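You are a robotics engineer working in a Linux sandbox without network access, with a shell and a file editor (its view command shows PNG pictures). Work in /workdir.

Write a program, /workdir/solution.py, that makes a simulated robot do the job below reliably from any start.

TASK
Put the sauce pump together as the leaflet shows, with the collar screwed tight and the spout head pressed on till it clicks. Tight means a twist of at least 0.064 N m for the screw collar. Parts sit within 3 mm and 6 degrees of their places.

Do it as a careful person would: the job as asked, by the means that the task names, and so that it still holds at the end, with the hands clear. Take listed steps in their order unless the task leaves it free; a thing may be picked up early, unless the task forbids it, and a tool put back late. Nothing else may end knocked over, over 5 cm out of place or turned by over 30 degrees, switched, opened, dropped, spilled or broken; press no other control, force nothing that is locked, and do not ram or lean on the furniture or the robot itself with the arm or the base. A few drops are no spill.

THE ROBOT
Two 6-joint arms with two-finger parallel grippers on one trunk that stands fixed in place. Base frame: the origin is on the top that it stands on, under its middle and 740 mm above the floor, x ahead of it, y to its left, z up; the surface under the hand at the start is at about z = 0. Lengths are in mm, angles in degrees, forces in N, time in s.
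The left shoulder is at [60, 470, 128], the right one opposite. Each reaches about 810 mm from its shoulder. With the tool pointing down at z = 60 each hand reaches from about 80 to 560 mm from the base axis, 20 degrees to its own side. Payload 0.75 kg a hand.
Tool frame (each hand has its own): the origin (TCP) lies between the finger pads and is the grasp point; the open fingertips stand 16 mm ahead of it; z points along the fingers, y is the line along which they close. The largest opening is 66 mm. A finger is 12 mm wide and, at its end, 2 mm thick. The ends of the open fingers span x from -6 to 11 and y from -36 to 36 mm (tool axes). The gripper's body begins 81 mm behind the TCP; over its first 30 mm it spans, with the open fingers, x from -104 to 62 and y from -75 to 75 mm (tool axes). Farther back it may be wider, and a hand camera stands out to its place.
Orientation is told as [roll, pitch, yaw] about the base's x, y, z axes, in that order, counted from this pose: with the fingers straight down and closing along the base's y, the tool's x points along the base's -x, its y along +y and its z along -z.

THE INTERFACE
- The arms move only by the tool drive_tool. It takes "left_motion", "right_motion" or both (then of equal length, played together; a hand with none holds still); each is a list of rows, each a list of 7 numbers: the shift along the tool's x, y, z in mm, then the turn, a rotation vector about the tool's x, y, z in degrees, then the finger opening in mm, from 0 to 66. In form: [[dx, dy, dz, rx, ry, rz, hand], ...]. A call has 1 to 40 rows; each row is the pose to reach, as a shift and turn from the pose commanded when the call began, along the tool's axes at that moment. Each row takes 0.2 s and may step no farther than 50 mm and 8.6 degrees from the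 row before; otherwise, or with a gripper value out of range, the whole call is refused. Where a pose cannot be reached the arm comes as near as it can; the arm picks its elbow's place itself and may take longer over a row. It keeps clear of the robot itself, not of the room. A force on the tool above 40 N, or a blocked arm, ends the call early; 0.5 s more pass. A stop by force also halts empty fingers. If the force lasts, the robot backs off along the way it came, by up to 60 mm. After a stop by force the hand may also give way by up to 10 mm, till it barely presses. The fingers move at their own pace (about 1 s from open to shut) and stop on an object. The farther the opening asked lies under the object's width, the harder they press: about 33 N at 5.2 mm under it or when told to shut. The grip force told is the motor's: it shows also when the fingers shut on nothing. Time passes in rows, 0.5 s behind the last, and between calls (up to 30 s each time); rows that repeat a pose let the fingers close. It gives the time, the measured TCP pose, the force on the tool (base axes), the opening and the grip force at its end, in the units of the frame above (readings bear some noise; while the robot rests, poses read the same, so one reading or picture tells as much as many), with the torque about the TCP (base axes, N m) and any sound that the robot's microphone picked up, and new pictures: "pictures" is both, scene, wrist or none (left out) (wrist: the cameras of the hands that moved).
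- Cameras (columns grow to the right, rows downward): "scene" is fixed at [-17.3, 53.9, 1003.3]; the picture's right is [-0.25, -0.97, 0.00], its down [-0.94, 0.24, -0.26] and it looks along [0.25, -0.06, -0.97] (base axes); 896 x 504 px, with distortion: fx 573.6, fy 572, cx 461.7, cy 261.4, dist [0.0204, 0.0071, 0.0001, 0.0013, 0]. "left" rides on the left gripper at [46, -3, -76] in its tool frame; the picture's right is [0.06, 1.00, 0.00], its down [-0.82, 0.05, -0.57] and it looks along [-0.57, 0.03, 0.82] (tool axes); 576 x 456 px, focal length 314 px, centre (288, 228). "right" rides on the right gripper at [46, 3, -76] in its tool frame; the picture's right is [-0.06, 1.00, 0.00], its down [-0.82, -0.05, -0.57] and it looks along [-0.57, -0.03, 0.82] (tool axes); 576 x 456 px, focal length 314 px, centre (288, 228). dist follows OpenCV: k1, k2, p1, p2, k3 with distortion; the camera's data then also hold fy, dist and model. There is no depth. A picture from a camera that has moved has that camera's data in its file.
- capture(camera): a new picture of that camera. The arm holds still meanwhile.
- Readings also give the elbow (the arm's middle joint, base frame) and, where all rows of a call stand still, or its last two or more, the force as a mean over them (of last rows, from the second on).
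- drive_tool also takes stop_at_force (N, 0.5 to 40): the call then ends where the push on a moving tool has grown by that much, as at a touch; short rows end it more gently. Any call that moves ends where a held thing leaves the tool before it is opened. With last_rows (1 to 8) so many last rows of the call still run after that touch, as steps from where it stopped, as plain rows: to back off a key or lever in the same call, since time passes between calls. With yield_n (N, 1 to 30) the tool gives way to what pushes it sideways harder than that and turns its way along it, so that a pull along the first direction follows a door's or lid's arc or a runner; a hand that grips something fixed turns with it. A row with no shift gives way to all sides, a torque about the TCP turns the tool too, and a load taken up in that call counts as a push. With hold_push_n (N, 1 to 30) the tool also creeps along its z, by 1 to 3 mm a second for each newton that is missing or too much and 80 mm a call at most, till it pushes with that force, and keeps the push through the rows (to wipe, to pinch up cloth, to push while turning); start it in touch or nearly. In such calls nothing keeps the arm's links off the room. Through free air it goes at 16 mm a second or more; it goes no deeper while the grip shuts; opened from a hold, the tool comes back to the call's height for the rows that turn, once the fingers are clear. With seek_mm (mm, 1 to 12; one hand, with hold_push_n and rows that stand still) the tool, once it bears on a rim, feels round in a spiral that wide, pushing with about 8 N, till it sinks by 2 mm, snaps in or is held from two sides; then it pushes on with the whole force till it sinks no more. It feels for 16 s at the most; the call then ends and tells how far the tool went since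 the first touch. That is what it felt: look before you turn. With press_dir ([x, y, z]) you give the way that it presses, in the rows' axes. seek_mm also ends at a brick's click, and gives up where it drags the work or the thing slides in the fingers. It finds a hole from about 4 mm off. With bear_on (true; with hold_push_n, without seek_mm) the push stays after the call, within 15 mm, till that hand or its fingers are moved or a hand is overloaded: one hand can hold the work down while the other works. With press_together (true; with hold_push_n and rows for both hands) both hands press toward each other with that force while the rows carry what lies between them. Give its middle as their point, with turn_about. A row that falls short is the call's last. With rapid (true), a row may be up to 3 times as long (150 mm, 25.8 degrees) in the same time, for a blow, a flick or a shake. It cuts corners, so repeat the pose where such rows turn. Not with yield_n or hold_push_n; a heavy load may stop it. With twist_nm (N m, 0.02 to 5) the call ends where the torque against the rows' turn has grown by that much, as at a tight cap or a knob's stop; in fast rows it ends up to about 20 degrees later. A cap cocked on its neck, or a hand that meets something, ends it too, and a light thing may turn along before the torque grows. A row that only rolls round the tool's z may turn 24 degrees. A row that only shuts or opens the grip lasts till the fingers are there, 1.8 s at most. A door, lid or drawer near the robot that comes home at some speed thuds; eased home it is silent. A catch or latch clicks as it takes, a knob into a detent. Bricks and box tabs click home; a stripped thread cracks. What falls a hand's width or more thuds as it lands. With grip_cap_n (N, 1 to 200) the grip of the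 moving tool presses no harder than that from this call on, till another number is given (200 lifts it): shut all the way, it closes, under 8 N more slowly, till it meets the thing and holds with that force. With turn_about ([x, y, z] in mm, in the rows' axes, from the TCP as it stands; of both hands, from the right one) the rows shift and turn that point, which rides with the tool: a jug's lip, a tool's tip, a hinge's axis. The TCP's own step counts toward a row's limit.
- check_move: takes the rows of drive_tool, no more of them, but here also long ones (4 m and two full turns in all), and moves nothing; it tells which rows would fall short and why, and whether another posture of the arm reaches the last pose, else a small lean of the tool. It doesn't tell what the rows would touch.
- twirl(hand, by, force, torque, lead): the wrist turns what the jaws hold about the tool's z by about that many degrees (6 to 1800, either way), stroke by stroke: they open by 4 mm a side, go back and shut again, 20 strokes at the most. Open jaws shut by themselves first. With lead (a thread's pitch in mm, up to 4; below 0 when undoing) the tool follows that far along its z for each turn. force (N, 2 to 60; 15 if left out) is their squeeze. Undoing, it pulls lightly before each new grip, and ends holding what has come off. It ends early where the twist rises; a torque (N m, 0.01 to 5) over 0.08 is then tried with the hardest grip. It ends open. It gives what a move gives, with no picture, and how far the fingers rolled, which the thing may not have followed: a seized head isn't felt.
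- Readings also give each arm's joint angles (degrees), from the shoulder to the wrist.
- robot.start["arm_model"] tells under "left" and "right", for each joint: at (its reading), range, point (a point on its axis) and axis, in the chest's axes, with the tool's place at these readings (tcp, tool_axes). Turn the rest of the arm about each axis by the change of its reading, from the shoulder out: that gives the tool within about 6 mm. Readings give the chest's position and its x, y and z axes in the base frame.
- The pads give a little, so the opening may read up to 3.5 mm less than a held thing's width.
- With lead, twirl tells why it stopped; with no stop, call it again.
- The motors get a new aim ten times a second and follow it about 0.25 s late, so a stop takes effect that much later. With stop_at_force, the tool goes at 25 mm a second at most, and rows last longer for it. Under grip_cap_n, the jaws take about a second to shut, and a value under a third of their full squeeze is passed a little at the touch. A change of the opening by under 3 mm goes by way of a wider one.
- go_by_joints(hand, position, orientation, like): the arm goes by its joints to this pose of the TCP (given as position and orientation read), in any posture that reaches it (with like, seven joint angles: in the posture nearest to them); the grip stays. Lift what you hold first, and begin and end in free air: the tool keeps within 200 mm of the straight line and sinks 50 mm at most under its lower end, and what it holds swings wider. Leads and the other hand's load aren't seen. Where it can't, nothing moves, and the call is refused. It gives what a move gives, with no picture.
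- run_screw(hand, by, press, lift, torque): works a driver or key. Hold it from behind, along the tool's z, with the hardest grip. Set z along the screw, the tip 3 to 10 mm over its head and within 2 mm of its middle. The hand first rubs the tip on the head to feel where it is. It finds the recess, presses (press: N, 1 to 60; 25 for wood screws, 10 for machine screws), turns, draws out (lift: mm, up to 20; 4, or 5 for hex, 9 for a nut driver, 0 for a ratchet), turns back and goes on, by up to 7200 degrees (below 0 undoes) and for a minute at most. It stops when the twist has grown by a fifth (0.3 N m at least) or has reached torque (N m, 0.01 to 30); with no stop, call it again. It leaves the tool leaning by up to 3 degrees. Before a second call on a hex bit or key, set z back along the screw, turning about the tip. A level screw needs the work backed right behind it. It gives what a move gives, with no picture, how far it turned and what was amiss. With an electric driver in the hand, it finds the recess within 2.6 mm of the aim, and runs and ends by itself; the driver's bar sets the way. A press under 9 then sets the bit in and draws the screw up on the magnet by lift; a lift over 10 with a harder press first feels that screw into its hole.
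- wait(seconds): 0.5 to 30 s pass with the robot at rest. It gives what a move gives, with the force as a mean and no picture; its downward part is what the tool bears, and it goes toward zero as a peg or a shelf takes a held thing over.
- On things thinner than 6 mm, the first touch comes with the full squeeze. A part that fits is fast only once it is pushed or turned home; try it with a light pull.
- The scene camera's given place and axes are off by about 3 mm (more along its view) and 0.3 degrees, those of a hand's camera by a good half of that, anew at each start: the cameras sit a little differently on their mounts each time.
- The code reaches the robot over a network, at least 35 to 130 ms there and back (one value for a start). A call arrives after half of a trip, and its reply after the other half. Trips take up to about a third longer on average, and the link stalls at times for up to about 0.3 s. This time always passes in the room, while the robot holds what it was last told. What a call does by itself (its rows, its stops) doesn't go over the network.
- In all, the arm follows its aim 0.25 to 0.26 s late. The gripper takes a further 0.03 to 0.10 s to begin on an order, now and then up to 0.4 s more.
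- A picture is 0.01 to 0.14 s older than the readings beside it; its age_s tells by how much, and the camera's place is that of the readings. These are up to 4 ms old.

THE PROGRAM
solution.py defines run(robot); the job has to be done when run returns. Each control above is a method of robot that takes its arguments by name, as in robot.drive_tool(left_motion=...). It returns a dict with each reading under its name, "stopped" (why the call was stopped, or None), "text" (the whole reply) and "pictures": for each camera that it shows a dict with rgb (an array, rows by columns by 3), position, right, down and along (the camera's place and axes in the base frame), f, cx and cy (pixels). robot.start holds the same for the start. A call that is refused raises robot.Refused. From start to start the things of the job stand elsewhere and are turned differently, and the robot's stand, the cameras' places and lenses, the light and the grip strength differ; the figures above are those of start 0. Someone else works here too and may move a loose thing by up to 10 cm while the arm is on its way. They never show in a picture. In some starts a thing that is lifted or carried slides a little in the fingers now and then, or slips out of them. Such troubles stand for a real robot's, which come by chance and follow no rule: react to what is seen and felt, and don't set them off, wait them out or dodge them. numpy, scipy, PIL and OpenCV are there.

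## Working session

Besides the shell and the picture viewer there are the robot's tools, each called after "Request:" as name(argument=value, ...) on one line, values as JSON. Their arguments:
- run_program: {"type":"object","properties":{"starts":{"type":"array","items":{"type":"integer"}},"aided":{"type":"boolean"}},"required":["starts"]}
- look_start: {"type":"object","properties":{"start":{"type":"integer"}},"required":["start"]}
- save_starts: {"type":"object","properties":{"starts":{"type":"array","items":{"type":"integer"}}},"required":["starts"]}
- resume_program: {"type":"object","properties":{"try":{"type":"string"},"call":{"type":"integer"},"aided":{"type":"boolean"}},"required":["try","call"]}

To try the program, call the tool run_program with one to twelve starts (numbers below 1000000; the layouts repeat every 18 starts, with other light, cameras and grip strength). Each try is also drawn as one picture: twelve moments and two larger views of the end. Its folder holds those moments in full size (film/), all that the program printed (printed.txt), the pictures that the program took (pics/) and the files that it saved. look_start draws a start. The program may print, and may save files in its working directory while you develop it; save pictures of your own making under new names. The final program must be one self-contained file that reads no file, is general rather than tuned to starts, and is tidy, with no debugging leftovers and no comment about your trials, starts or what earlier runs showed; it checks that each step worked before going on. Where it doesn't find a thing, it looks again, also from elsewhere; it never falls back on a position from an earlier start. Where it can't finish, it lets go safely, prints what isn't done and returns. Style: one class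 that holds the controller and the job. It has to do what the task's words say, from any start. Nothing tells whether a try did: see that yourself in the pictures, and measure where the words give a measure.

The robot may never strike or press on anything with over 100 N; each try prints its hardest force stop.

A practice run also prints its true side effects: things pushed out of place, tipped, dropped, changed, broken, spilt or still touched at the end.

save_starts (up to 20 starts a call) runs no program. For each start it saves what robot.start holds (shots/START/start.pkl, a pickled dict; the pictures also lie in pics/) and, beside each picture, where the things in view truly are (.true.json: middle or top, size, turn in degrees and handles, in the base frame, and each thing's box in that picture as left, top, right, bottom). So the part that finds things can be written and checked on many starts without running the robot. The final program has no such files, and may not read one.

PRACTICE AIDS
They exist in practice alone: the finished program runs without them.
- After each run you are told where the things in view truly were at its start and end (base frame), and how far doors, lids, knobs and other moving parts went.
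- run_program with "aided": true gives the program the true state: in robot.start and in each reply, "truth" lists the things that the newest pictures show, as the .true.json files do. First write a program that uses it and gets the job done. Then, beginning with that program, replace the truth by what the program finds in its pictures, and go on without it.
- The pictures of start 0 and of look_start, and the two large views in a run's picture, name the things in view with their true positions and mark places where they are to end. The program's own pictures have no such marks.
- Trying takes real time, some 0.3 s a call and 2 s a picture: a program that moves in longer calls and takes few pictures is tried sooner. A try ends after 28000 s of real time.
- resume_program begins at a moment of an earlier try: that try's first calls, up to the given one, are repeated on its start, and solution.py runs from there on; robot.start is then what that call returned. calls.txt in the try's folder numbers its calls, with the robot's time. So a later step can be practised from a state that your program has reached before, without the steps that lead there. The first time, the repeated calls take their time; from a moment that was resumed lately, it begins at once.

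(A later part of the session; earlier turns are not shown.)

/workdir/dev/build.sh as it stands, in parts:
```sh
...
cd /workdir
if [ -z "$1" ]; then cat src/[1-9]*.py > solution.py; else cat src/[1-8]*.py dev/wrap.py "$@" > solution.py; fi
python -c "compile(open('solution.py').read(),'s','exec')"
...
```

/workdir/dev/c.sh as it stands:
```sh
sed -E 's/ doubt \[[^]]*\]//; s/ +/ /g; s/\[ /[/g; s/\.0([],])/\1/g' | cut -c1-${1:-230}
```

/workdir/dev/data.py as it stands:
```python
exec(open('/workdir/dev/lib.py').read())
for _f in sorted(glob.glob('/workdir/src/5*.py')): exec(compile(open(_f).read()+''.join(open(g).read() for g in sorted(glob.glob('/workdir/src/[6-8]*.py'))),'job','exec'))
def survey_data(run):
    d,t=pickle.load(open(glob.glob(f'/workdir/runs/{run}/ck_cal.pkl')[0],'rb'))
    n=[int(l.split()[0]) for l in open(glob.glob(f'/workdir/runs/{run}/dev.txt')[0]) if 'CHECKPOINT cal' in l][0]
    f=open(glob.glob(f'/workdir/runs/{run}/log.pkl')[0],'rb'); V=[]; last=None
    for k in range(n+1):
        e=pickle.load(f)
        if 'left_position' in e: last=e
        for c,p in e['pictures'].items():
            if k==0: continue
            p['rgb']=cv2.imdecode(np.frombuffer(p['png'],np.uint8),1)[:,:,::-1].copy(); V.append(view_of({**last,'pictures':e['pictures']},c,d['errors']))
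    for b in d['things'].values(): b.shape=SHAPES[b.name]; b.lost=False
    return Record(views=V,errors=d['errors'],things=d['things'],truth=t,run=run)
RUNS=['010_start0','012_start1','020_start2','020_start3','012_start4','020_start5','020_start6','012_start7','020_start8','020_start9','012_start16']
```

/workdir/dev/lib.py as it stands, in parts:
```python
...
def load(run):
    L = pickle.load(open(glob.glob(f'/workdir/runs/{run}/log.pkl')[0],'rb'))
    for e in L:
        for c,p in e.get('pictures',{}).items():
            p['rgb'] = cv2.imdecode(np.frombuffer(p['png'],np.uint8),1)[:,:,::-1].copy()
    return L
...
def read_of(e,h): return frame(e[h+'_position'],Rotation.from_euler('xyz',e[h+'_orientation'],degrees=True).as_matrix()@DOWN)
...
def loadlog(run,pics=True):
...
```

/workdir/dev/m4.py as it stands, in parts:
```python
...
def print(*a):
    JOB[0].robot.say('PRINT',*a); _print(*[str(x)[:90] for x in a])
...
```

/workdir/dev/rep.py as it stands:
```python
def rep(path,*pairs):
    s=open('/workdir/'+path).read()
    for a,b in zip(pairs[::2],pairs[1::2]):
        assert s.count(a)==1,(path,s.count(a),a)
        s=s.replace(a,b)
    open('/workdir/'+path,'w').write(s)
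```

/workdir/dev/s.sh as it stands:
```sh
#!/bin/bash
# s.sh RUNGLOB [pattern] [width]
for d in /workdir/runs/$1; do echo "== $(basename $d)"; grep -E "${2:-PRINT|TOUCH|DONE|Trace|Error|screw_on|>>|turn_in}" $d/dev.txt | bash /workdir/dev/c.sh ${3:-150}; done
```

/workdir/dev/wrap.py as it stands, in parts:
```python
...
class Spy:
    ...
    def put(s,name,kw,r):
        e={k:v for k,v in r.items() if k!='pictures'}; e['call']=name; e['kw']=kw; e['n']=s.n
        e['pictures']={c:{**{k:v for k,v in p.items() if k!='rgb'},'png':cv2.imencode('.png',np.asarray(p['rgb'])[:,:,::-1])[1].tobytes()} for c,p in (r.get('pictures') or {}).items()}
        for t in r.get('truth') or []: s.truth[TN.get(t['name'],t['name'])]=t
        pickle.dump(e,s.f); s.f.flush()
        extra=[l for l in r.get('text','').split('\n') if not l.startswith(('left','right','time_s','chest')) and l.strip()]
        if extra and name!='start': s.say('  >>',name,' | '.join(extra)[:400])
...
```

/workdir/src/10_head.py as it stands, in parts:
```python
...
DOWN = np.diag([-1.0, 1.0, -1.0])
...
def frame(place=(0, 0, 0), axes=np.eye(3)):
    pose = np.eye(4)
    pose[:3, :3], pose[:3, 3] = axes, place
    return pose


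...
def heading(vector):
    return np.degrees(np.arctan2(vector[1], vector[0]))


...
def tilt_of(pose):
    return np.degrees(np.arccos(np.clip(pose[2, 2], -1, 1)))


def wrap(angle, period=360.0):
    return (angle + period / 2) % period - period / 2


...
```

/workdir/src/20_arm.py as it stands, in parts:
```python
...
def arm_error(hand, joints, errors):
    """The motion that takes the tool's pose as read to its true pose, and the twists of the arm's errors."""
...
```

```bash
cd /workdir; dev/s.sh '027*' 'PRINT|>>|square|Error' 200 | grep -v "heard: snap\|heard: thud"; dev/s.sh '027*' 'ease (barrel|collar) (TOUCH|HOME)' 400 | awk '{n=NF; if(n<8){print;next}; s=""; for(i=1;i<=14;i++) s=s" "$i; t=""; for(i=n-4;i<=n;i++) t=t" "$i; print s" .."t}' | sed 's/ease //'
```

```text
== 027_start0
40 >> capture taken
115 square err -3.7 lid err 0.5
131 >> drive_tool stopped in row 10 (left hand): the held thing left the tool; the commanded pose is now the measured one
131 PRINT Setback: stopped in row 10 (left hand): the held thing left the tool; the commanded pose is now the measured one.
557 PRINT The pump is put together.
== 027_start11
39 >> capture taken
90 square err -1.0 lid err -0.2
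106 >> drive_tool stopped in row 13 (right hand): the held thing left the tool; the commanded pose is now the measured one
106 PRINT Setback: stopped in row 13 (right hand): the held thing left the tool; the commanded pose is now the measured one.
122 PRINT Setback: no way was found to take the barrel.
170 >> capture taken
220 square err 2.5 lid err -0.2
628 >> drive_tool stopped in row 14 (right hand): the held thing left the tool; the commanded pose is now the measured one
628 PRINT Setback: stopped in row 14 (right hand): the held thing left the tool; the commanded pose is now the measured one.
644 PRINT Setback: the head wasn't where it had been.
660 PRINT Setback: no way was found to take the head.
676 PRINT Setback: no way was found to take the head.
677 PRINT Not fitted: head
== 027_start12
40 >> capture taken
83 >> drive_tool the right upper arm leant on something, up to 57 N | hardest press of base, trunk or arm so far: 51 N | stops so far: 1 | stopped in row 18 (right hand): the arm was blocked (upper ar
83 PRINT Setback: stopped in row 18 (right hand): the arm was blocked (upper arm on something outside); the commanded pose is now the measured one.
84 >> drive_tool the right upper arm leant on something, up to 29 N | hardest press of base, trunk or arm so far: 51 N | stops so far: 1
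85 >> go_by_joints the right upper arm leant on something, up to 20 N | hardest press of base, trunk or arm so far: 51 N | stops so far: 1
86 >> drive_tool the right upper arm leant on something, up to 31 N | hardest press of base, trunk or arm so far: 51 N | stops so far: 1
87 >> drive_tool hardest press of base, trunk or arm so far: 51 N | stops so far: 1
88 >> drive_tool hardest press of base, trunk or arm so far: 51 N | stops so far: 1
89 >> drive_tool hardest press of base, trunk or arm so far: 51 N | stops so far: 1
90 >> drive_tool hardest press of base, trunk or arm so far: 51 N | stops so far: 1
91 >> drive_tool hardest press of base, trunk or arm so far: 51 N | stops so far: 1
92 >> drive_tool hardest press of base, trunk or arm so far: 51 N | stops so far: 1
93 >> drive_tool hardest press of base, trunk or arm so far: 51 N | stops so far: 1
94 >> drive_tool hardest press of base, trunk or arm so far: 51 N | stops so far: 1
95 >> drive_tool hardest press of base, trunk or arm so far: 51 N | stops so far: 1
96 >> drive_tool the right upper arm leant on something, up to 46 N | hardest press of base, trunk or arm so far: 51 N | stops so far: 2 | stopped in row 5 (right hand): the arm was blocked (upper arm
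96 PRINT Setback: stopped in row 5 (right hand): the arm was blocked (upper arm on something outside); the commanded pose is now the measured one.
97 >> drive_tool the right upper arm leant on something, up to 8 N | hardest press of base, trunk or arm so far: 51 N | stops so far: 2
98 >> drive_tool the right upper arm leant on something, up to 47 N | hardest press of base, trunk or arm so far: 51 N | stops so far: 2
99 >> go_by_joints the right upper arm leant on something, up to 48 N | hardest press of base, trunk or arm so far: 51 N | stops so far: 2
100 >> drive_tool the right upper arm leant on something, up to 19 N | hardest press of base, trunk or arm so far: 51 N | stops so far: 2
101 >> drive_tool hardest press of base, trunk or arm so far: 51 N | stops so far: 2
102 >> drive_tool hardest press of base, trunk or arm so far: 51 N | stops so far: 2
103 >> drive_tool hardest press of base, trunk or arm so far: 51 N | stops so far: 2
104 >> drive_tool hardest press of base, trunk or arm so far: 51 N | stops so far: 2
105 >> drive_tool hardest press of base, trunk or arm so far: 51 N | stops so far: 2
106 >> drive_tool hardest press of base, trunk or arm so far: 51 N | stops so far: 2
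107 >> drive_tool hardest press of base, trunk or arm so far: 51 N | stops so far: 2
108 >> drive_tool hardest press of base, trunk or arm so far: 51 N | stops so far: 2
109 >> drive_tool hardest press of base, trunk or arm so far: 51 N | stops so far: 2
110 >> drive_tool hardest press of base, trunk or arm so far: 51 N | stops so far: 2
111 >> drive_tool hardest press of base, trunk or arm so far: 51 N | stops so far: 2
112 >> drive_tool hardest press of base, trunk or arm so far: 51 N | stops so far: 2
113 >> drive_tool hardest press of base, trunk or arm so far: 51 N | stops so far: 2
114 >> drive_tool hardest press of base, trunk or arm so far: 51 N | stops so far: 2
115 >> drive_tool hardest press of base, trunk or arm so far: 51 N | stops so far: 2
116 >> drive_tool hardest press of base, trunk or arm so far: 51 N | stops so far: 2
117 >> drive_tool hardest press of base, trunk or arm so far: 51 N | stops so far: 2
118 >> drive_tool hardest press of base, trunk or arm so far: 51 N | stops so far: 2
119 >> drive_tool hardest press of base, trunk or arm so far: 51 N | stops so far: 2
120 >> drive_tool hardest press of base, trunk or arm so far: 51 N | stops so far: 2
120 square err -0.5 lid err 0.4
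121 >> drive_tool hardest press of base, trunk or arm so far: 51 N | stops so far: 2
122 >> drive_tool hardest press of base, trunk or arm so far: 51 N | stops so far: 2
123 >> drive_tool hardest press of base, trunk or arm so far: 51 N | stops so far: 2
124 >> drive_tool hardest press of base, trunk or arm so far: 51 N | stops so far: 2
125 >> drive_tool hardest press of base, trunk or arm so far: 51 N | stops so far: 2
126 >> drive_tool hardest press of base, trunk or arm so far: 51 N | stops so far: 2
127 >> drive_tool hardest press of base, trunk or arm so far: 51 N | stops so far: 2
128 >> drive_tool hardest press of base, trunk or arm so far: 51 N | stops so far: 2
129 >> drive_tool hardest press of base, trunk or arm so far: 51 N | stops so far: 2
130 >> drive_tool hardest press of base, trunk or arm so far: 51 N | stops so far: 2
131 >> drive_tool hardest press of base, trunk or arm so far: 51 N | stops so far: 2
132 >> drive_tool hardest press of base, trunk or arm so far: 51 N | stops so far: 2
133 >> drive_tool hardest press of base, trunk or arm so far: 51 N | stops so far: 2
134 >> drive_tool hardest press of base, trunk or arm so far: 51 N | stops so far: 2
135 >> drive_tool hardest press of base, trunk or arm so far: 51 N | stops so far: 2
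136 >> drive_tool hardest press of base, trunk or arm so far: 51 N | stops so far: 2
137 >> drive_tool hardest press of base, trunk or arm so far: 51 N | stops so far: 2
138 >> drive_tool hardest press of base, trunk or arm so far: 51 N | stops so far: 2
139 >> drive_tool hardest press of base, trunk or arm so far: 51 N | stops so far: 2
140 >> drive_tool hardest press of base, trunk or arm so far: 51 N | stops so far: 2
141 >> drive_tool hardest press of base, trunk or arm so far: 51 N | stops so far: 2
142 >> drive_tool hardest press of base, trunk or arm so far: 51 N | stops so far: 2
143 >> drive_tool hardest press of base, trunk or arm so far: 51 N | stops so far: 2
144 >> drive_tool hardest press of base, trunk or arm so far: 51 N | stops so far: 2
145 >> drive_tool hardest press of base, trunk or arm so far: 51 N | stops so far: 2
146 >> drive_tool hardest press of base, trunk or arm so far: 51 N | stops so far: 2
147 >> drive_tool hardest press of base, trunk or arm so far: 51 N | stops so far: 2
148 >> drive_tool hardest press of base, trunk or arm so far: 51 N | stops so far: 2
149 >> drive_tool hardest press of base, trunk or arm so far: 51 N | stops so far: 2
150 >> drive_tool hardest press of base, trunk or arm so far: 51 N | stops so far: 2
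151 >> drive_tool hardest press of base, trunk or arm so far: 51 N | stops so far: 2
152 >> drive_tool hardest press of base, trunk or arm so far: 51 N | stops so far: 2
153 >> drive_tool hardest press of base, trunk or arm so far: 51 N | stops so far: 2
154 >> drive_tool hardest press of base, trunk or arm so far: 51 N | stops so far: 2
155 >> drive_tool hardest press of base, trunk or arm so far: 51 N | stops so far: 2
156 >> drive_tool hardest press of base, trunk or arm so far: 51 N | stops so far: 2
157 >> drive_tool hardest press of base, trunk or arm so far: 51 N | stops so far: 2
158 >> drive_tool hardest press of base, trunk or arm so far: 51 N | stops so far: 2
159 >> drive_tool hardest press of base, trunk or arm so far: 51 N | stops so far: 2
160 >> drive_tool hardest press of base, trunk or arm so far: 51 N | stops so far: 2
161 >> drive_tool hardest press of base, trunk or arm so far: 51 N | stops so far: 2
162 >> drive_tool hardest press of base, trunk or arm so far: 51 N | stops so far: 2
163 >> drive_tool hardest press of base, trunk or arm so far: 51 N | stops so far: 2
164 >> drive_tool hardest press of base, trunk or arm so far: 51 N | stops so far: 2
165 >> drive_tool hardest press of base, trunk or arm so far: 51 N | stops so far: 2
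166 >> drive_tool hardest press of base, trunk or arm so far: 51 N | stops so far: 2
167 >> drive_tool hardest press of base, trunk or arm so far: 51 N | stops so far: 2
168 >> drive_tool hardest press of base, trunk or arm so far: 51 N | stops so far: 2
169 >> drive_tool hardest press of base, trunk or arm so far: 51 N | stops so far: 2
170 >> drive_tool hardest press of base, trunk or arm so far: 51 N | stops so far: 2
171 >> drive_tool hardest press of base, trunk or arm so far: 51 N | stops so far: 2
172 >> drive_tool hardest press of base, trunk or arm so far: 51 N | stops so far: 2
173 >> drive_tool hardest press of base, trunk or arm so far: 51 N | stops so far: 2
174 >> drive_tool hardest press of base, trunk or arm so far: 51 N | stops so far: 2
175 >> drive_tool hardest press of base, trunk or arm so far: 51 N | stops so far: 2
176 >> drive_tool hardest press of base, trunk or arm so far: 51 N | stops so far: 2
177 >> drive_tool hardest press of base, trunk or arm so far: 51 N | stops so far: 2
178 >> drive_tool hardest press of base, trunk or arm so far: 51 N | stops so far: 2
179 >> drive_tool hardest press of base, trunk or arm so far: 51 N | stops so far: 2
180 >> drive_tool hardest press of base, trunk or arm so far: 51 N | stops so far: 2
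181 >> drive_tool hardest press of base, trunk or arm so far: 51 N | stops so far: 2
182 >> drive_tool hardest press of base, trunk or arm so far: 51 N | stops so far: 2
183 >> drive_tool hardest press of base, trunk or arm so far: 51 N | stops so far: 2
184 >> drive_tool hardest press of base, trunk or arm so far: 51 N | stops so far: 2
185 >> drive_tool hardest press of base, trunk or arm so far: 51 N | stops so far: 2
186 >> drive_tool hardest press of base, trunk or arm so far: 51 N | stops so far: 2
187 >> drive_tool hardest press of base, trunk or arm so far: 51 N | stops so far: 2
188 >> drive_tool hardest press of base, trunk or arm so far: 51 N | stops so far: 2
189 >> drive_tool hardest press of base, trunk or arm so far: 51 N | stops so far: 2
190 >> drive_tool hardest press of base, trunk or arm so far: 51 N | stops so far: 2
191 >> drive_tool hardest press of base, trunk or arm so far: 51 N | stops so far: 2
192 >> drive_tool hardest press of base, trunk or arm so far: 51 N | stops so far: 2
193 >> drive_tool hardest press of base, trunk or arm so far: 51 N | stops so far: 2
194 >> drive_tool hardest press of base, trunk or arm so far: 51 N | stops so far: 2
195 >> drive_tool hardest press of base, trunk or arm so far: 51 N | stops so far: 2
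196 >> drive_tool hardest press of base, trunk or arm so far: 51 N | stops so far: 2
197 >> drive_tool hardest press of base, trunk or arm so far: 51 N | stops so far: 2
198 >> drive_tool hardest press of base, trunk or arm so far: 51 N | stops so far: 2
199 >> drive_tool hardest press of base, trunk or arm so far: 51 N | stops so far: 2
200 >> drive_tool hardest press of base, trunk or arm so far: 51 N | stops so far: 2
201 >> drive_tool hardest press of base, trunk or arm so far: 51 N | stops so far: 2
202 >> drive_tool hardest press of base, trunk or arm so far: 51 N | stops so far: 2
203 >> drive_tool hardest press of base, trunk or arm so far: 51 N | stops so far: 2
204 >> drive_tool hardest press of base, trunk or arm so far: 51 N | stops so far: 2
205 >> drive_tool hardest press of base, trunk or arm so far: 51 N | stops so far: 2
206 >> drive_tool hardest press of base, trunk or arm so far: 51 N | stops so far: 2
207 >> drive_tool hardest press of base, trunk or arm so far: 51 N | stops so far: 2
208 >> drive_tool hardest press of base, trunk or arm so far: 51 N | stops so far: 2
209 >> drive_tool hardest press of base, trunk or arm so far: 51 N | stops so far: 2
210 >> drive_tool hardest press of base, trunk or arm so far: 51 N | stops so far: 2
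211 >> drive_tool hardest press of base, trunk or arm so far: 51 N | stops so far: 2
212 >> drive_tool hardest press of base, trunk or arm so far: 51 N | stops so far: 2
213 >> drive_tool hardest press of base, trunk or arm so far: 51 N | stops so far: 2
214 >> drive_tool hardest press of base, trunk or arm so far: 51 N | stops so far: 2
215 >> drive_tool hardest press of base, trunk or arm so far: 51 N | stops so far: 2
216 >> drive_tool hardest press of base, trunk or arm so far: 51 N | stops so far: 2
217 >> drive_tool hardest press of base, trunk or arm so far: 51 N | stops so far: 2
218 >> drive_tool hardest press of base, trunk or arm so far: 51 N | stops so far: 2
219 >> drive_tool hardest press of base, trunk or arm so far: 51 N | stops so far: 2
220 >> drive_tool hardest press of base, trunk or arm so far: 51 N | stops so far: 2
221 >> drive_tool hardest press of base, trunk or arm so far: 51 N | stops so far: 2
222 >> drive_tool hardest press of base, trunk or arm so far: 51 N | stops so far: 2
223 >> drive_tool hardest press of base, trunk or arm so far: 51 N | stops so far: 2
224 >> drive_tool hardest press of base, trunk or arm so far: 51 N | stops so far: 2
225 >> drive_tool hardest press of base, trunk or arm so far: 51 N | stops so far: 2
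227 >> drive_tool hardest press of base, trunk or arm so far: 51 N | stops so far: 2
228 >> drive_tool hardest press of base, trunk or arm so far: 51 N | stops so far: 2
229 >> drive_tool hardest press of base, trunk or arm so far: 51 N | stops so far: 2
230 >> drive_tool hardest press of base, trunk or arm so far: 51 N | stops so far: 2
231 >> drive_tool hardest press of base, trunk or arm so far: 51 N | stops so far: 2
232 >> drive_tool hardest press of base, trunk or arm so far: 51 N | stops so far: 2
233 >> drive_tool hardest press of base, trunk or arm so far: 51 N | stops so far: 2
234 >> drive_tool hardest press of base, trunk or arm so far: 51 N | stops so far: 2
< truncated lines 178-401 >
... far: 2
459 >> drive_tool hardest press of base, trunk or arm so far: 51 N | stops so far: 2
460 >> drive_tool hardest press of base, trunk or arm so far: 51 N | stops so far: 2
461 >> drive_tool hardest press of base, trunk or arm so far: 51 N | stops so far: 2
462 >> drive_tool hardest press of base, trunk or arm so far: 51 N | stops so far: 2
463 >> drive_tool hardest press of base, trunk or arm so far: 51 N | stops so far: 2
464 >> drive_tool hardest press of base, trunk or arm so far: 51 N | stops so far: 2
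465 >> drive_tool hardest press of base, trunk or arm so far: 51 N | stops so far: 2
466 >> drive_tool hardest press of base, trunk or arm so far: 51 N | stops so far: 2
467 >> drive_tool hardest press of base, trunk or arm so far: 51 N | stops so far: 2
468 >> drive_tool hardest press of base, trunk or arm so far: 51 N | stops so far: 2
469 >> drive_tool hardest press of base, trunk or arm so far: 51 N | stops so far: 2
470 >> drive_tool hardest press of base, trunk or arm so far: 51 N | stops so far: 2
471 >> drive_tool hardest press of base, trunk or arm so far: 51 N | stops so far: 2
472 >> drive_tool hardest press of base, trunk or arm so far: 51 N | stops so far: 2
473 >> drive_tool hardest press of base, trunk or arm so far: 51 N | stops so far: 2
474 >> drive_tool hardest press of base, trunk or arm so far: 51 N | stops so far: 2
475 >> drive_tool hardest press of base, trunk or arm so far: 51 N | stops so far: 2
476 >> drive_tool hardest press of base, trunk or arm so far: 51 N | stops so far: 2
477 >> drive_tool hardest press of base, trunk or arm so far: 51 N | stops so far: 2
478 >> drive_tool hardest press of base, trunk or arm so far: 51 N | stops so far: 2
479 >> drive_tool hardest press of base, trunk or arm so far: 51 N | stops so far: 2
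480 >> drive_tool hardest press of base, trunk or arm so far: 51 N | stops so far: 2
481 >> drive_tool hardest press of base, trunk or arm so far: 51 N | stops so far: 2
482 >> drive_tool hardest press of base, trunk or arm so far: 51 N | stops so far: 2
483 >> drive_tool hardest press of base, trunk or arm so far: 51 N | stops so far: 2
484 >> drive_tool hardest press of base, trunk or arm so far: 51 N | stops so far: 2
485 >> drive_tool hardest press of base, trunk or arm so far: 51 N | stops so far: 2
486 >> drive_tool hardest press of base, trunk or arm so far: 51 N | stops so far: 2
487 >> drive_tool hardest press of base, trunk or arm so far: 51 N | stops so far: 2
488 >> drive_tool hardest press of base, trunk or arm so far: 51 N | stops so far: 2
489 >> drive_tool hardest press of base, trunk or arm so far: 51 N | stops so far: 2
490 >> drive_tool hardest press of base, trunk or arm so far: 51 N | stops so far: 2
491 >> drive_tool hardest press of base, trunk or arm so far: 51 N | stops so far: 2
492 >> drive_tool hardest press of base, trunk or arm so far: 51 N | stops so far: 2
493 >> drive_tool hardest press of base, trunk or arm so far: 51 N | stops so far: 2
494 >> drive_tool hardest press of base, trunk or arm so far: 51 N | stops so far: 2
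495 >> drive_tool hardest press of base, trunk or arm so far: 51 N | stops so far: 2
496 >> drive_tool hardest press of base, trunk or arm so far: 51 N | stops so far: 2
497 >> drive_tool hardest press of base, trunk or arm so far: 51 N | stops so far: 2
498 >> drive_tool hardest press of base, trunk or arm so far: 51 N | stops so far: 2
499 >> drive_tool hardest press of base, trunk or arm so far: 51 N | stops so far: 2
500 >> drive_tool hardest press of base, trunk or arm so far: 51 N | stops so far: 2
501 >> drive_tool hardest press of base, trunk or arm so far: 51 N | stops so far: 2
502 >> drive_tool hardest press of base, trunk or arm so far: 51 N | stops so far: 2
503 >> drive_tool hardest press of base, trunk or arm so far: 51 N | stops so far: 2
504 >> drive_tool hardest press of base, trunk or arm so far: 51 N | stops so far: 2
505 >> drive_tool hardest press of base, trunk or arm so far: 51 N | stops so far: 2
506 >> drive_tool hardest press of base, trunk or arm so far: 51 N | stops so far: 2
507 >> drive_tool hardest press of base, trunk or arm so far: 51 N | stops so far: 2
508 >> drive_tool hardest press of base, trunk or arm so far: 51 N | stops so far: 2
509 >> drive_tool hardest press of base, trunk or arm so far: 51 N | stops so far: 2
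510 >> drive_tool hardest press of base, trunk or arm so far: 51 N | stops so far: 2
511 >> drive_tool hardest press of base, trunk or arm so far: 51 N | stops so far: 2
512 >> drive_tool hardest press of base, trunk or arm so far: 51 N | stops so far: 2
513 >> drive_tool hardest press of base, trunk or arm so far: 51 N | stops so far: 2
514 >> drive_tool hardest press of base, trunk or arm so far: 51 N | stops so far: 2
515 >> drive_tool hardest press of base, trunk or arm so far: 51 N | stops so far: 2
516 >> drive_tool hardest press of base, trunk or arm so far: 51 N | stops so far: 2
517 >> drive_tool hardest press of base, trunk or arm so far: 51 N | stops so far: 2
518 >> drive_tool hardest press of base, trunk or arm so far: 51 N | stops so far: 2
519 >> drive_tool hardest press of base, trunk or arm so far: 51 N | stops so far: 2
520 >> drive_tool hardest press of base, trunk or arm so far: 51 N | stops so far: 2
521 >> drive_tool hardest press of base, trunk or arm so far: 51 N | stops so far: 2
522 >> drive_tool hardest press of base, trunk or arm so far: 51 N | stops so far: 2
523 >> drive_tool hardest press of base, trunk or arm so far: 51 N | stops so far: 2
524 >> drive_tool hardest press of base, trunk or arm so far: 51 N | stops so far: 2
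525 >> drive_tool hardest press of base, trunk or arm so far: 51 N | stops so far: 2
526 >> drive_tool hardest press of base, trunk or arm so far: 51 N | stops so far: 2
527 >> drive_tool hardest press of base, trunk or arm so far: 51 N | stops so far: 2
528 >> drive_tool hardest press of base, trunk or arm so far: 51 N | stops so far: 2
529 >> drive_tool hardest press of base, trunk or arm so far: 51 N | stops so far: 2
530 >> drive_tool hardest press of base, trunk or arm so far: 51 N | stops so far: 2
531 >> drive_tool hardest press of base, trunk or arm so far: 51 N | stops so far: 2
532 >> drive_tool hardest press of base, trunk or arm so far: 51 N | stops so far: 2
533 >> drive_tool hardest press of base, trunk or arm so far: 51 N | stops so far: 2
534 >> drive_tool hardest press of base, trunk or arm so far: 51 N | stops so far: 2
535 >> drive_tool hardest press of base, trunk or arm so far: 51 N | stops so far: 2
536 >> drive_tool hardest press of base, trunk or arm so far: 51 N | stops so far: 2
537 >> drive_tool hardest press of base, trunk or arm so far: 51 N | stops so far: 2
538 >> drive_tool hardest press of base, trunk or arm so far: 51 N | stops so far: 2
539 >> drive_tool hardest press of base, trunk or arm so far: 51 N | stops so far: 2
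540 >> drive_tool hardest press of base, trunk or arm so far: 51 N | stops so far: 2
541 >> drive_tool hardest press of base, trunk or arm so far: 51 N | stops so far: 2
542 >> drive_tool hardest press of base, trunk or arm so far: 51 N | stops so far: 2
543 >> drive_tool hardest press of base, trunk or arm so far: 51 N | stops so far: 2
544 >> drive_tool hardest press of base, trunk or arm so far: 51 N | stops so far: 2
545 >> drive_tool hardest press of base, trunk or arm so far: 51 N | stops so far: 2
546 >> drive_tool hardest press of base, trunk or arm so far: 51 N | stops so far: 2
547 >> drive_tool hardest press of base, trunk or arm so far: 51 N | stops so far: 2
548 >> drive_tool hardest press of base, trunk or arm so far: 51 N | stops so far: 2
549 >> drive_tool hardest press of base, trunk or arm so far: 51 N | stops so far: 2
550 >> drive_tool hardest press of base, trunk or arm so far: 51 N | stops so far: 2
551 >> drive_tool hardest press of base, trunk or arm so far: 51 N | stops so far: 2
553 >> drive_tool hardest press of base, trunk or arm so far: 51 N | stops so far: 2
554 >> drive_tool hardest press of base, trunk or arm so far: 51 N | stops so far: 2
555 >> drive_tool hardest press of base, trunk or arm so far: 51 N | stops so far: 2
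556 >> drive_tool hardest press of base, trunk or arm so far: 51 N | stops so far: 2
557 >> drive_tool hardest press of base, trunk or arm so far: 51 N | stops so far: 2
558 >> drive_tool hardest press of base, trunk or arm so far: 51 N | stops so far: 2
559 >> drive_tool hardest press of base, trunk or arm so far: 51 N | stops so far: 2
560 >> drive_tool hardest press of base, trunk or arm so far: 51 N | stops so far: 2
560 PRINT The pump is put together.
== 027_start15
40 >> capture taken
123 square err -0.1 lid err 0.2
680 PRINT Setback: a pose was out of reach.
743 PRINT The pump is put together.
== 027_start16
40 >> capture taken
122 square err -0.7 lid err -0.1
561 PRINT Setback: the collar didn't go into its place.
580 PRINT Setback: the collar wasn't where it had been.
772 PRINT The pump is put together.
== 027_start17
40 >> capture taken
112 square err -2.7 lid err 0.1
220 PRINT Setback: a pose was out of reach.
542 PRINT Setback: the collar didn't go into its place.
827 PRINT The pump is put together.
== 027_start6
40 >> capture taken
114 square err -1.1 lid err 0.3
298 PRINT Setback: the barrel didn't go into its place.
319 square err -1.4 lid err 0.4
513 PRINT Setback: the spring didn't sit in its place.
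775 PRINT The pump is put together.
== 027_start9
40 >> capture taken
97 square err -1.0 lid err 0.4
209 PRINT Setback: the ball didn't sit in its place.
220 PRINT Setback: the ball didn't sit in its place.
273 >> capture taken
273 PRINT Setback: the ball wasn't found.
595 PRINT Setback: the head didn't sit in its place.
622 PRINT The pump is put together.
== 027_start0
 389 collar TOUCH h12.6 off [-0.1 0.1] [0.4 0.3] last [-0.5 0.1] Fz .. 4 4 5 6 9
 398 collar TOUCH h12.3 off [-0.2 -0.1] [0.4 0.1] last [-0.4 -0.3] Fz .. 3 1 3 3 7
 413 collar HOME h6.3 off [-0.2 -0.1] [0.4 0.1] last [0. 0.] Fz .. 3 3 3 3 6
== 027_start11
 295 barrel HOME h0.9 off [-0.2 0. ] [0.5 0.6] last [-0.9 0.2] .. 1 1 -0 5 13
 547 collar HOME h5.7 off [-0.1 0.1] [0.4 0.4] last [0.1 -0.1] Fz .. 0 2 2 3 8
== 027_start12
 189 barrel HOME h1.4 off [-0.3 -0. ] [0.4 0.4] last [-1.3 -0.3] .. 2 0 2 2 11
 450 collar HOME h6.3 off [-0.1 -0. ] [0.5 0.3] last [-0.5 -0. .. -0 -1 2 1 7
== 027_start15
 190 barrel TOUCH h4.6 off [-0.2 -0.1] [0.4 0.4] last [-0.7 -0.5] Fz .. 1 1 2 2 7
 209 barrel HOME h1.8 off [-0.2 0.1] [0.5 0.5] last [-1. -0.5] Fz .. 0 1 0 2 8
 602 collar HOME h6.3 off [-0.2 0.2] [0.4 0.3] last [-0.2 -0.3] Fz .. 1 1 2 0 12
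== 027_start16
 192 barrel HOME h1.0 off [-0.3 0.1] [0.5 0.6] last [-0.5 -0.2] Fz .. 1 2 1 2 7
 451 collar TOUCH h13.0 off [-0.3 0.2] [0.3 0.5] last [-0.3 -0.2] Fz .. 1 3 3 4 11
 460 collar TOUCH h12.8 off [0.2 -0.3] [0.5 0.3] last [-0.2 -0.3] Fz .. 3 3 0 -0 8
 469 collar TOUCH h13.4 off [-0. 0.5] [0.8 0.5] last [-0.2 0.8] Fz .. 2 1 2 3 6
 481 collar TOUCH h12.7 off [-0.3 -0.1] [0.5 0.6] last [-0.7 0.6] Fz .. 1 0 2 5 10
 490 collar TOUCH h13.1 off [-0.1 1.2] [0.4 0.1] last [0. 1.4] Fz .. 2 2 2 2 8
 500 collar TOUCH h13.0 off [0.1 -1.3] [1.3 0.6] last [-1.4 -0.8] Fz .. 0 -1 2 1 6
 510 collar TOUCH h13.2 off [-0.2 0.4] [0.4 0.4] last [-0.8 -0.1] Fz .. 3 1 1 1 10
 520 collar TOUCH h13.1 off [-0. 0.6] [0.9 0.6] last [-1.5 0.6] Fz .. 1 1 1 2 8
 530 collar TOUCH h12.9 off [-0.1 -0.5] [0.5 0.5] last [-0.8 -0.8] Fz .. -0 0 2 2 8
 540 collar TOUCH h12.7 off [-0.6 -0.1] [0.3 0.6] last [-0.6 -0.6] Fz .. 3 2 3 2 10
 549 collar TOUCH h12.9 off [0.2 0.7] [0.4 0.3] last [-0.2 0.4] Fz .. 2 1 3 3 9
 559 collar TOUCH h12.9 off [-0. -1.6] [0.4 0.1] last [-0.5 -1.7] Fz .. 2 1 3 2 10
 638 collar TOUCH h13.0 off [-0.1 -0. ] [0.3 0.5] last [-0.2 -0.2] .. 2 3 2 4 8
 649 collar TOUCH h12.7 off [-0.1 -0. ] [1.1 0.6] last [-1.8 -0.3] .. -0 1 2 4 9
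 666 collar HOME h6.4 off [-0.1 0. ] [0.8 0.3] last [-0. 0.2] .. 2 3 5 6 12
== 027_start17
 184 barrel HOME h1.3 off [-0.3 0.1] [0.4 0.4] last [-0.7 -0.3] Fz .. 2 1 2 4 10
 431 collar TOUCH h12.9 off [-0.2 0.1] [0.5 0.3] last [-0.6 -0.4] Fz .. 3 2 4 3 8
 440 collar TOUCH h12.9 off [0.5 -0.2] [0.8 0.2] last [-0.9 -0.6] Fz .. 3 2 2 2 7
 450 collar TOUCH h13.8 off [-0.4 0.5] [0.5 0.8] last [-0. -0.5] Fz .. 2 2 3 2 7
 461 collar TOUCH h13.0 off [0.1 -0.7] [0.4 0.3] last [-0.4 -0.3] Fz .. 2 2 1 5 9
 471 collar TOUCH h12.6 off [-0.4 1.5] [0.4 1.3] last [0. -0.4] Fz .. 2 1 2 2 6
 481 collar TOUCH h13.1 off [0.3 -0.8] [0.3 0.6] last [0.7 -1.4] Fz .. 1 4 2 2 7
 490 collar TOUCH h13.6 off [-0.6 0.3] [0.6 0.2] last [-0.7 0.3] Fz .. 2 2 3 5 7
 500 collar TOUCH h12.9 off [0. 0.1] [0.4 0.2] last [-0.4 -0.1] Fz .. 3 3 3 4 7
 509 collar TOUCH h13.6 off [0.1 -0.1] [0.4 0.1] last [-0.4 0.1] Fz .. 3 2 2 5 8
 519 collar TOUCH h12.9 off [-0.2 -0.6] [0.4 0.7] last [-0.1 0. ] .. 3 0 2 4 9
 529 collar TOUCH h13.3 off [-0. 1.8] [1. 1.] last [-1.3 0.2] Fz .. 2 1 2 2 8
 540 collar TOUCH h13.5 off [0.7 -2.3] [0.8 1.5] last [0. -1.1] Fz .. 2 2 3 2 10
 608 collar TOUCH h13.1 off [-0.1 0. ] [0.4 0.5] last [0.3 -0.2] .. 2 2 3 2 9
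 619 collar TOUCH h13.2 off [-0.3 0.3] [0.6 0.2] last [0.1 0.1] Fz .. 2 2 2 5 8
 627 collar TOUCH h13.5 off [-0.4 -0.2] [0.9 0.4] last [-0.1 0.4] Fz .. 2 2 3 3 6
 639 collar TOUCH h12.7 off [0.2 -0.2] [0.6 0.5] last [-0.5 -0.3] Fz .. 3 3 4 4 11
 649 collar TOUCH h13.1 off [-0.1 -0.1] [0.6 0.6] last [-0.8 0.2] Fz .. 2 2 2 4 8
 659 collar TOUCH h13.1 off [1.1 -0.8] [0.7 0.7] last [0.2 -0.7] Fz .. 0 1 -0 0 6
 670 collar TOUCH h13.6 off [-0.9 0.1] [0.9 0.9] last [-0.1 -0.7] Fz .. 2 -1 0 1 6
 687 collar HOME h6.9 off [-0.3 0.1] [0.5 0.4] last [-0.4 0.2] Fz .. 4 3 2 4 6
== 027_start6
 182 barrel TOUCH h14.7 off [-0.1 -0.1] [0.6 0.6] last [-1.2 0.1] Fz .. 1 -1 0 3 9
 195 barrel TOUCH h15.3 off [-0.5 -0.1] [0.5 0.5] last [-0.7 -0. ] .. 1 2 2 3 8
 203 barrel TOUCH h17.8 off [0.2 0.6] [0.8 0.2] last [-0.8 0.8] Fz .. 2 1 3 3 9
 216 barrel TOUCH h14.1 off [-0.4 0.4] [0.8 0.2] last [-1.4 0.1] Fz .. -2 0 -2 1 7
 226 barrel TOUCH h17.8 off [-0.6 -1.2] [0.7 0.4] last [-0.6 -0.7] Fz .. 2 2 1 4 6
 237 barrel TOUCH h17.3 off [0.1 -0.9] [0.7 0.1] last [-0.7 -0.9] Fz .. 1 2 1 5 6
 249 barrel TOUCH h13.9 off [-0.1 1. ] [0.4 0.4] last [-0.2 1.4] .. 2 2 3 3 8
 258 barrel TOUCH h17.1 off [-0.3 -0.4] [0.8 0.3] last [-1.5 -0.7] Fz .. 1 -0 3 5 7
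 265 barrel TOUCH h18.4 off [-0.5 0.8] [0.2 0. ] last [-0.7 0.8] .. -4 1 2 5 7
 275 barrel TOUCH h17.5 off [-0.3 0.4] [0.2 0.5] last [-0.7 -0.2] Fz .. -0 -0 2 5 6
 286 barrel TOUCH h16.8 off [-0. -1.6] [0.8 1. ] last [-1.6 -1.3] .. 4 4 5 6 12
 296 barrel TOUCH h18.2 off [-0.8 0.6] [0.2 0.1] last [-1. 0.3] Fz .. 3 4 6 6 9
 384 barrel HOME h1.3 off [-0.1 -0.2] [0.6 0.6] last [-0.5 -0.2] Fz .. 1 2 -1 0 8
 631 collar HOME h6.5 off [-0.1 0.2] [0.5 0.7] last [-1. 0.8] Fz .. -1 -0 2 2 9
== 027_start9
 167 barrel HOME h0.8 off [-0.3 -0.3] [0.5 1. ] last [-0.8 -0.6] .. -3 -1 2 2 9
 480 collar HOME h6.0 off [0. 0.1] [0.4 0.5] last [-0.1 0.1] Fz .. 1 -0 5 7 14
```

```bash
cd /workdir && python - <<'E'
exec(open('/workdir/dev/rep.py').read())
rep('dev/wrap.py',"('left','right','time_s','chest')","('left','right','time_s','chest','hardest press','stops so far','taken')")
rep('dev/s.sh','$d/dev.txt |','$d/dev.txt | grep -v "drive_tool hardest\\|capture taken" |')
E
for a in "16 425 470" "17 405 452"; do set -- $a; awk -v a=$2 -v b=$3 '$1>=a&&$1<=b' runs/027_start$1/dev.txt | grep -E "check_hold|sight_pump (barrel|plunger)" | sed -E 's/ by \[[^]]*\]//; s/ in \[[^]]*\]//' | tail -9 | bash dev/c.sh 150; done; awk '$1>=140&&$1<=206' runs/027_start6/dev.txt | grep -E "check_hold|sight_pump" | bash dev/c.sh 190
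```

```text
453 check_hold collar m0.40 s76 at [285.4 118.8 135.7] yaw-31 tilt0.7 collar:[282, 120, 144] z[135, 153] yaw-15.0 tilt1
453 check_hold collar m0.41 s76 at [285.3 118.8 135.8] yaw-31 tilt0.7 collar:[282, 120, 144] z[135, 153] yaw-15.0 tilt1
453 sight_pump barrel m0.53 s44 at [284.7 120.2 24.6] yaw-1 tilt1.1 barrel:[281, 119, 75] z[24, 126] yaw0.0 tilt0
453 sight_pump plunger m0.44 s38 at [283.9 118.9 88.7] yaw59 tilt0.6 plunger:[281, 119, 131] z[88, 174] yaw129.0 tilt0
462 check_hold collar m0.44 s79 at [285. 118.3 137.3] yaw-31 tilt0.1 collar:[282, 119, 145] z[136, 154] yaw-15.0 tilt1
462 check_hold collar m0.44 s79 at [285. 118.4 137.4] yaw-31 tilt0.2 collar:[282, 119, 145] z[136, 154] yaw-15.0 tilt1
462 sight_pump barrel m0.54 s45 at [284.3 120.1 24.7] yaw-1 tilt1.1 barrel:[281, 119, 75] z[24, 126] yaw0.0 tilt0
462 sight_pump plunger m0.43 s38 at [283.7 119.1 88.7] yaw59 tilt0.8 plunger:[281, 119, 131] z[88, 174] yaw129.0 tilt0
433 sight_pump plunger m0.49 s38 at [189.4 110.1 88.6] yaw-16 tilt0.7 plunger:[187, 110, 131] z[88, 174] yaw-112.0 tilt1
442 check_hold collar m0.47 s74 at [189.8 108.7 138.7] yaw44 tilt0.3 collar:[187, 110, 147] z[137, 156] yaw-176.0 tilt2
442 check_hold collar m0.47 s74 at [189.8 108.7 138.7] yaw44 tilt0.3 collar:[187, 110, 147] z[137, 156] yaw-176.0 tilt2
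442 sight_pump barrel m0.65 s45 at [189.7 110.2 24.3] yaw164 tilt0.8 barrel:[186, 110, 75] z[24, 126] yaw-104.0 tilt0
442 sight_pump plunger m0.46 s36 at [189.1 109.9 88.4] yaw-16 tilt1.0 plunger:[187, 110, 131] z[88, 174] yaw-112.0 tilt0
452 check_hold collar m0.53 s69 at [190.3 107. 138. ] yaw44 tilt0.2 collar:[187, 109, 146] z[137, 155] yaw-176.0 tilt1
452 check_hold collar m0.53 s69 at [190.3 107. 138. ] yaw44 tilt0.2 collar:[187, 109, 146] z[137, 155] yaw-176.0 tilt1
452 sight_pump barrel m0.67 s46 at [189.8 110. 24.5] yaw164 tilt0.8 barrel:[186, 110, 75] z[24, 126] yaw-104.0 tilt0
452 sight_pump plunger m0.45 s36 at [189.2 110. 88.5] yaw-16 tilt1.2 plunger:[187, 110, 131] z[88, 174] yaw-112.0 tilt0
184 check_hold barrel by [0.1 -0. 0. 0.1 -0. -0.3] m0.55 s71 at [366.9 138.5 49.9] yaw96 tilt0.3 in [4.1 -0. 105.1] barrel:[366, 140, 99] z[48, 150] yaw-167.0 tilt1
184 sight_pump lid by [0.1 0.2 0.2 -0.3 0.4 -0. ] m0.68 s123 at [367.1 139.2 77.3] yaw-174 tilt0.2 lid:[367, 140, 92] z[77, 106] yaw-174.0 tilt0
197 check_hold barrel by [0.1 -0. 0. -0. -0.1 -0. ] m0.56 s70 at [365.8 139.7 47.2] yaw95 tilt0.3 in [4. -0.1 105.1] barrel:[365, 141, 96] z[45, 148] yaw-168.0 tilt1
197 sight_pump lid by [0.1 0.1 0. -0.5 0.1 -0.1] m0.67 s121 at [366.6 139.3 77.2] yaw-174 tilt0.3 lid:[366, 140, 92] z[77, 106] yaw-174.0 tilt0
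205 check_hold barrel by [0.1 0.5 0. 0.4 -0.2 -0.3] m0.55 s72 at [365.9 138.3 49.7] yaw99 tilt0.7 in [5. -0.3 104.7] barrel:[366, 139, 98] z[47, 150] yaw-164.0 tilt1
205 check_hold barrel by [-0.2 -0.7 -0. -0.7 -0. -1.3] m0.51 s75 at [367.1 137.1 49.7] yaw99 tilt0.5 in [3.3 -0.1 104.7] barrel:[366, 139, 98] z[47, 150] yaw-164.0 tilt1
205 sight_pump lid by [-0. 0. -0. 0.1 -0.1 0.3] m0.67 s127 at [366.7 139.2 77.5] yaw-175 tilt0.3 lid:[366, 140, 92] z[77, 106] yaw-174.0 tilt0
```

```bash
cd /workdir && cat > /tmp/pg.py <<'E'
exec(open('/workdir/dev/data.py').read())
R=[]
for run in sorted(glob.glob('/workdir/runs/02[4-7]*')):
    run=run.split('/')[-1]
    if not os.path.exists(f'/workdir/runs/{run}/ck_cal.pkl'): continue
    err=pickle.load(open(f'/workdir/runs/{run}/ck_cal.pkl','rb'))[0]['errors']; L=None
    for l in open(f'/workdir/runs/{run}/dev.txt'):
        w=l.split()
        if w[1:3]==['pinch','barrel']:
            L=L or loadlog(run,False); n=int(w[0]); r=[]
            for e in (L[n-1],L[n+2]):
                if not e['pictures']: break
                h=list(e['pictures'])[0]; t=[t for t in e['truth'] if t['name']=='pump barrel']
                if not t: break
                q=np.array(e[h+'_joint angles'])[[0,1,3,4,5,6]]; T=arm_error(h,q,err[h])[0]@read_of(e,h)
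                r.append((t[0]['yaw']-heading(T[:3,1]))%90)
            if len(r)==2: R.append((r[0],r[1],wrap(r[1]-r[0],90),float(w[-1]),tilt_of(T@frame(axes=DOWN))))
for r in sorted(R): print('%.0f>%.0f (%+.1f) g%.1f l%.0f'%r,end=' | ')
E
python /tmp/pg.py
```

```text
3>3 (+0.0) g31.4 l1 | 4>4 (-0.2) g31.4 l12 | 4>3 (-0.8) g31.4 l12 | 6>6 (+0.1) g31.2 l0 | 6>6 (+0.1) g31.2 l0 | 12>12 (+0.3) g30.9 l1 | 13>15 (+1.9) g30.6 l12 | 15>16 (+0.3) g30.6 l1 | 16>16 (-0.1) g30.7 l12 | 19>17 (-2.2) g30.8 l0 | 22>22 (-0.3) g31.0 l0 | 22>22 (-0.0) g31.2 l1 | 22>22 (+0.1) g31.3 l0 | 30>31 (+0.3) g31.5 l1 | 31>32 (+0.9) g31.5 l0 | 31>31 (+0.1) g31.5 l1 | 36>36 (-0.2) g31.4 l0 | 48>47 (-0.9) g30.8 l0 | 49>48 (-1.1) g30.7 l1 | 50>49 (-0.4) g30.8 l1 | 51>51 (-0.2) g31.0 l1 | 52>52 (+0.4) g31.0 l1 | 57>58 (+0.2) g31.5 l0 | 61>61 (+0.1) g31.3 l1 | 61>61 (-0.0) g31.3 l0 | 67>66 (-0.7) g31.3 l1 | 75>76 (+0.4) g30.6 l0 | 76>76 (+0.1) g30.7 l1 | 76>75 (-1.1) g30.7 l12 | 78>77 (-0.1) g30.6 l0 | 83>84 (+0.7) g31.2 l1 | 87>87 (-0.8) g31.5 l12 | 89>84 (-5.0) g31.3 l60 | 
```

```bash
cd /workdir && awk '$1>=112&&$1<=140' runs/027_start6/dev.txt | grep -E "barrel|square" | sed -E 's/ in \[[^]]*\]//' | bash dev/c.sh 170; awk '$1>=109&&$1<=116' runs/027_start0/dev.txt | grep -E "barrel|square" | bash dev/c.sh 170
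```

```text
114 measure barrel by [0. 0. 0. -0.6 -0.9 1.2] m0.51 s333 at [200.1 18.5 1.2] yaw30 tilt0.0 barrel:[200, 20, 51] z[0, 102] yaw142.0 tilt0
114 square err -1.1 lid err 0.3
114 plan barrel left 0.3 22 [74. 26. 77. -2. 76. -24.] [367. 138. 23.] t0.1
116 measure barrel by [-0. -0. 0. -0. -0.2 0.5] m0.69 s120 at [200.1 18.3 0.5] yaw51 tilt0.0 barrel:[200, 20, 51] z[0, 102] yaw142.0 tilt0
119 measure barrel by [0. -0. 0. -0.1 0.2 0.8] m0.65 s120 at [200. 18.6 0.8] yaw51 tilt0.0 barrel:[200, 20, 51] z[0, 102] yaw142.0 tilt0
124 measure barrel by [0. -0. 0. -0.1 0.2 1.1] m0.62 s106 at [199.9 18.8 1.1] yaw51 tilt0.0 barrel:[200, 20, 51] z[0, 102] yaw142.0 tilt0
125 pinch barrel gap 31.3
127 check_hold barrel by [0. -0.1 0. 0.3 0. -0.8] m0.58 s77 at [197.8 19.5 28.4] yaw51 tilt0.3 barrel:[198, 20, 78] z[26, 129] yaw142.0 tilt0
130 check_hold barrel by [-0.1 -0. -0. -0. 0. 1.1] m0.56 s79 at [382.2 116.6 125.9] yaw95 tilt0.3 barrel:[382, 118, 175] z[124, 227] yaw-168.0 tilt0
133 check_hold barrel by [0.1 0. 0. 0. -0.1 0. ] m0.58 s78 at [368.5 138.3 120.4] yaw95 tilt0.1 barrel:[368, 140, 170] z[119, 221] yaw-168.0 tilt0
110 measure barrel by [-0. -0. 0. -0.6 -1.4 0.5] m0.59 s123 at [200.1 10.1 0.5] yaw-0 tilt0.0 barrel:[202, 11, 51] z[0, 102] yaw146.0 tilt0
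115 measure barrel by [0. 0. -0. -1.5 0.1 1.4] m0.53 s332 at [198.6 10.2 1.4] yaw-0 tilt0.0 barrel:[202, 11, 51] z[0, 102] yaw146.0 tilt0
115 square err -3.7 lid err 0.5
115 plan barrel left 0.2 22 [73. 26. 76. 2. 75. 20.] [345. 108. 24.] t0.1
```

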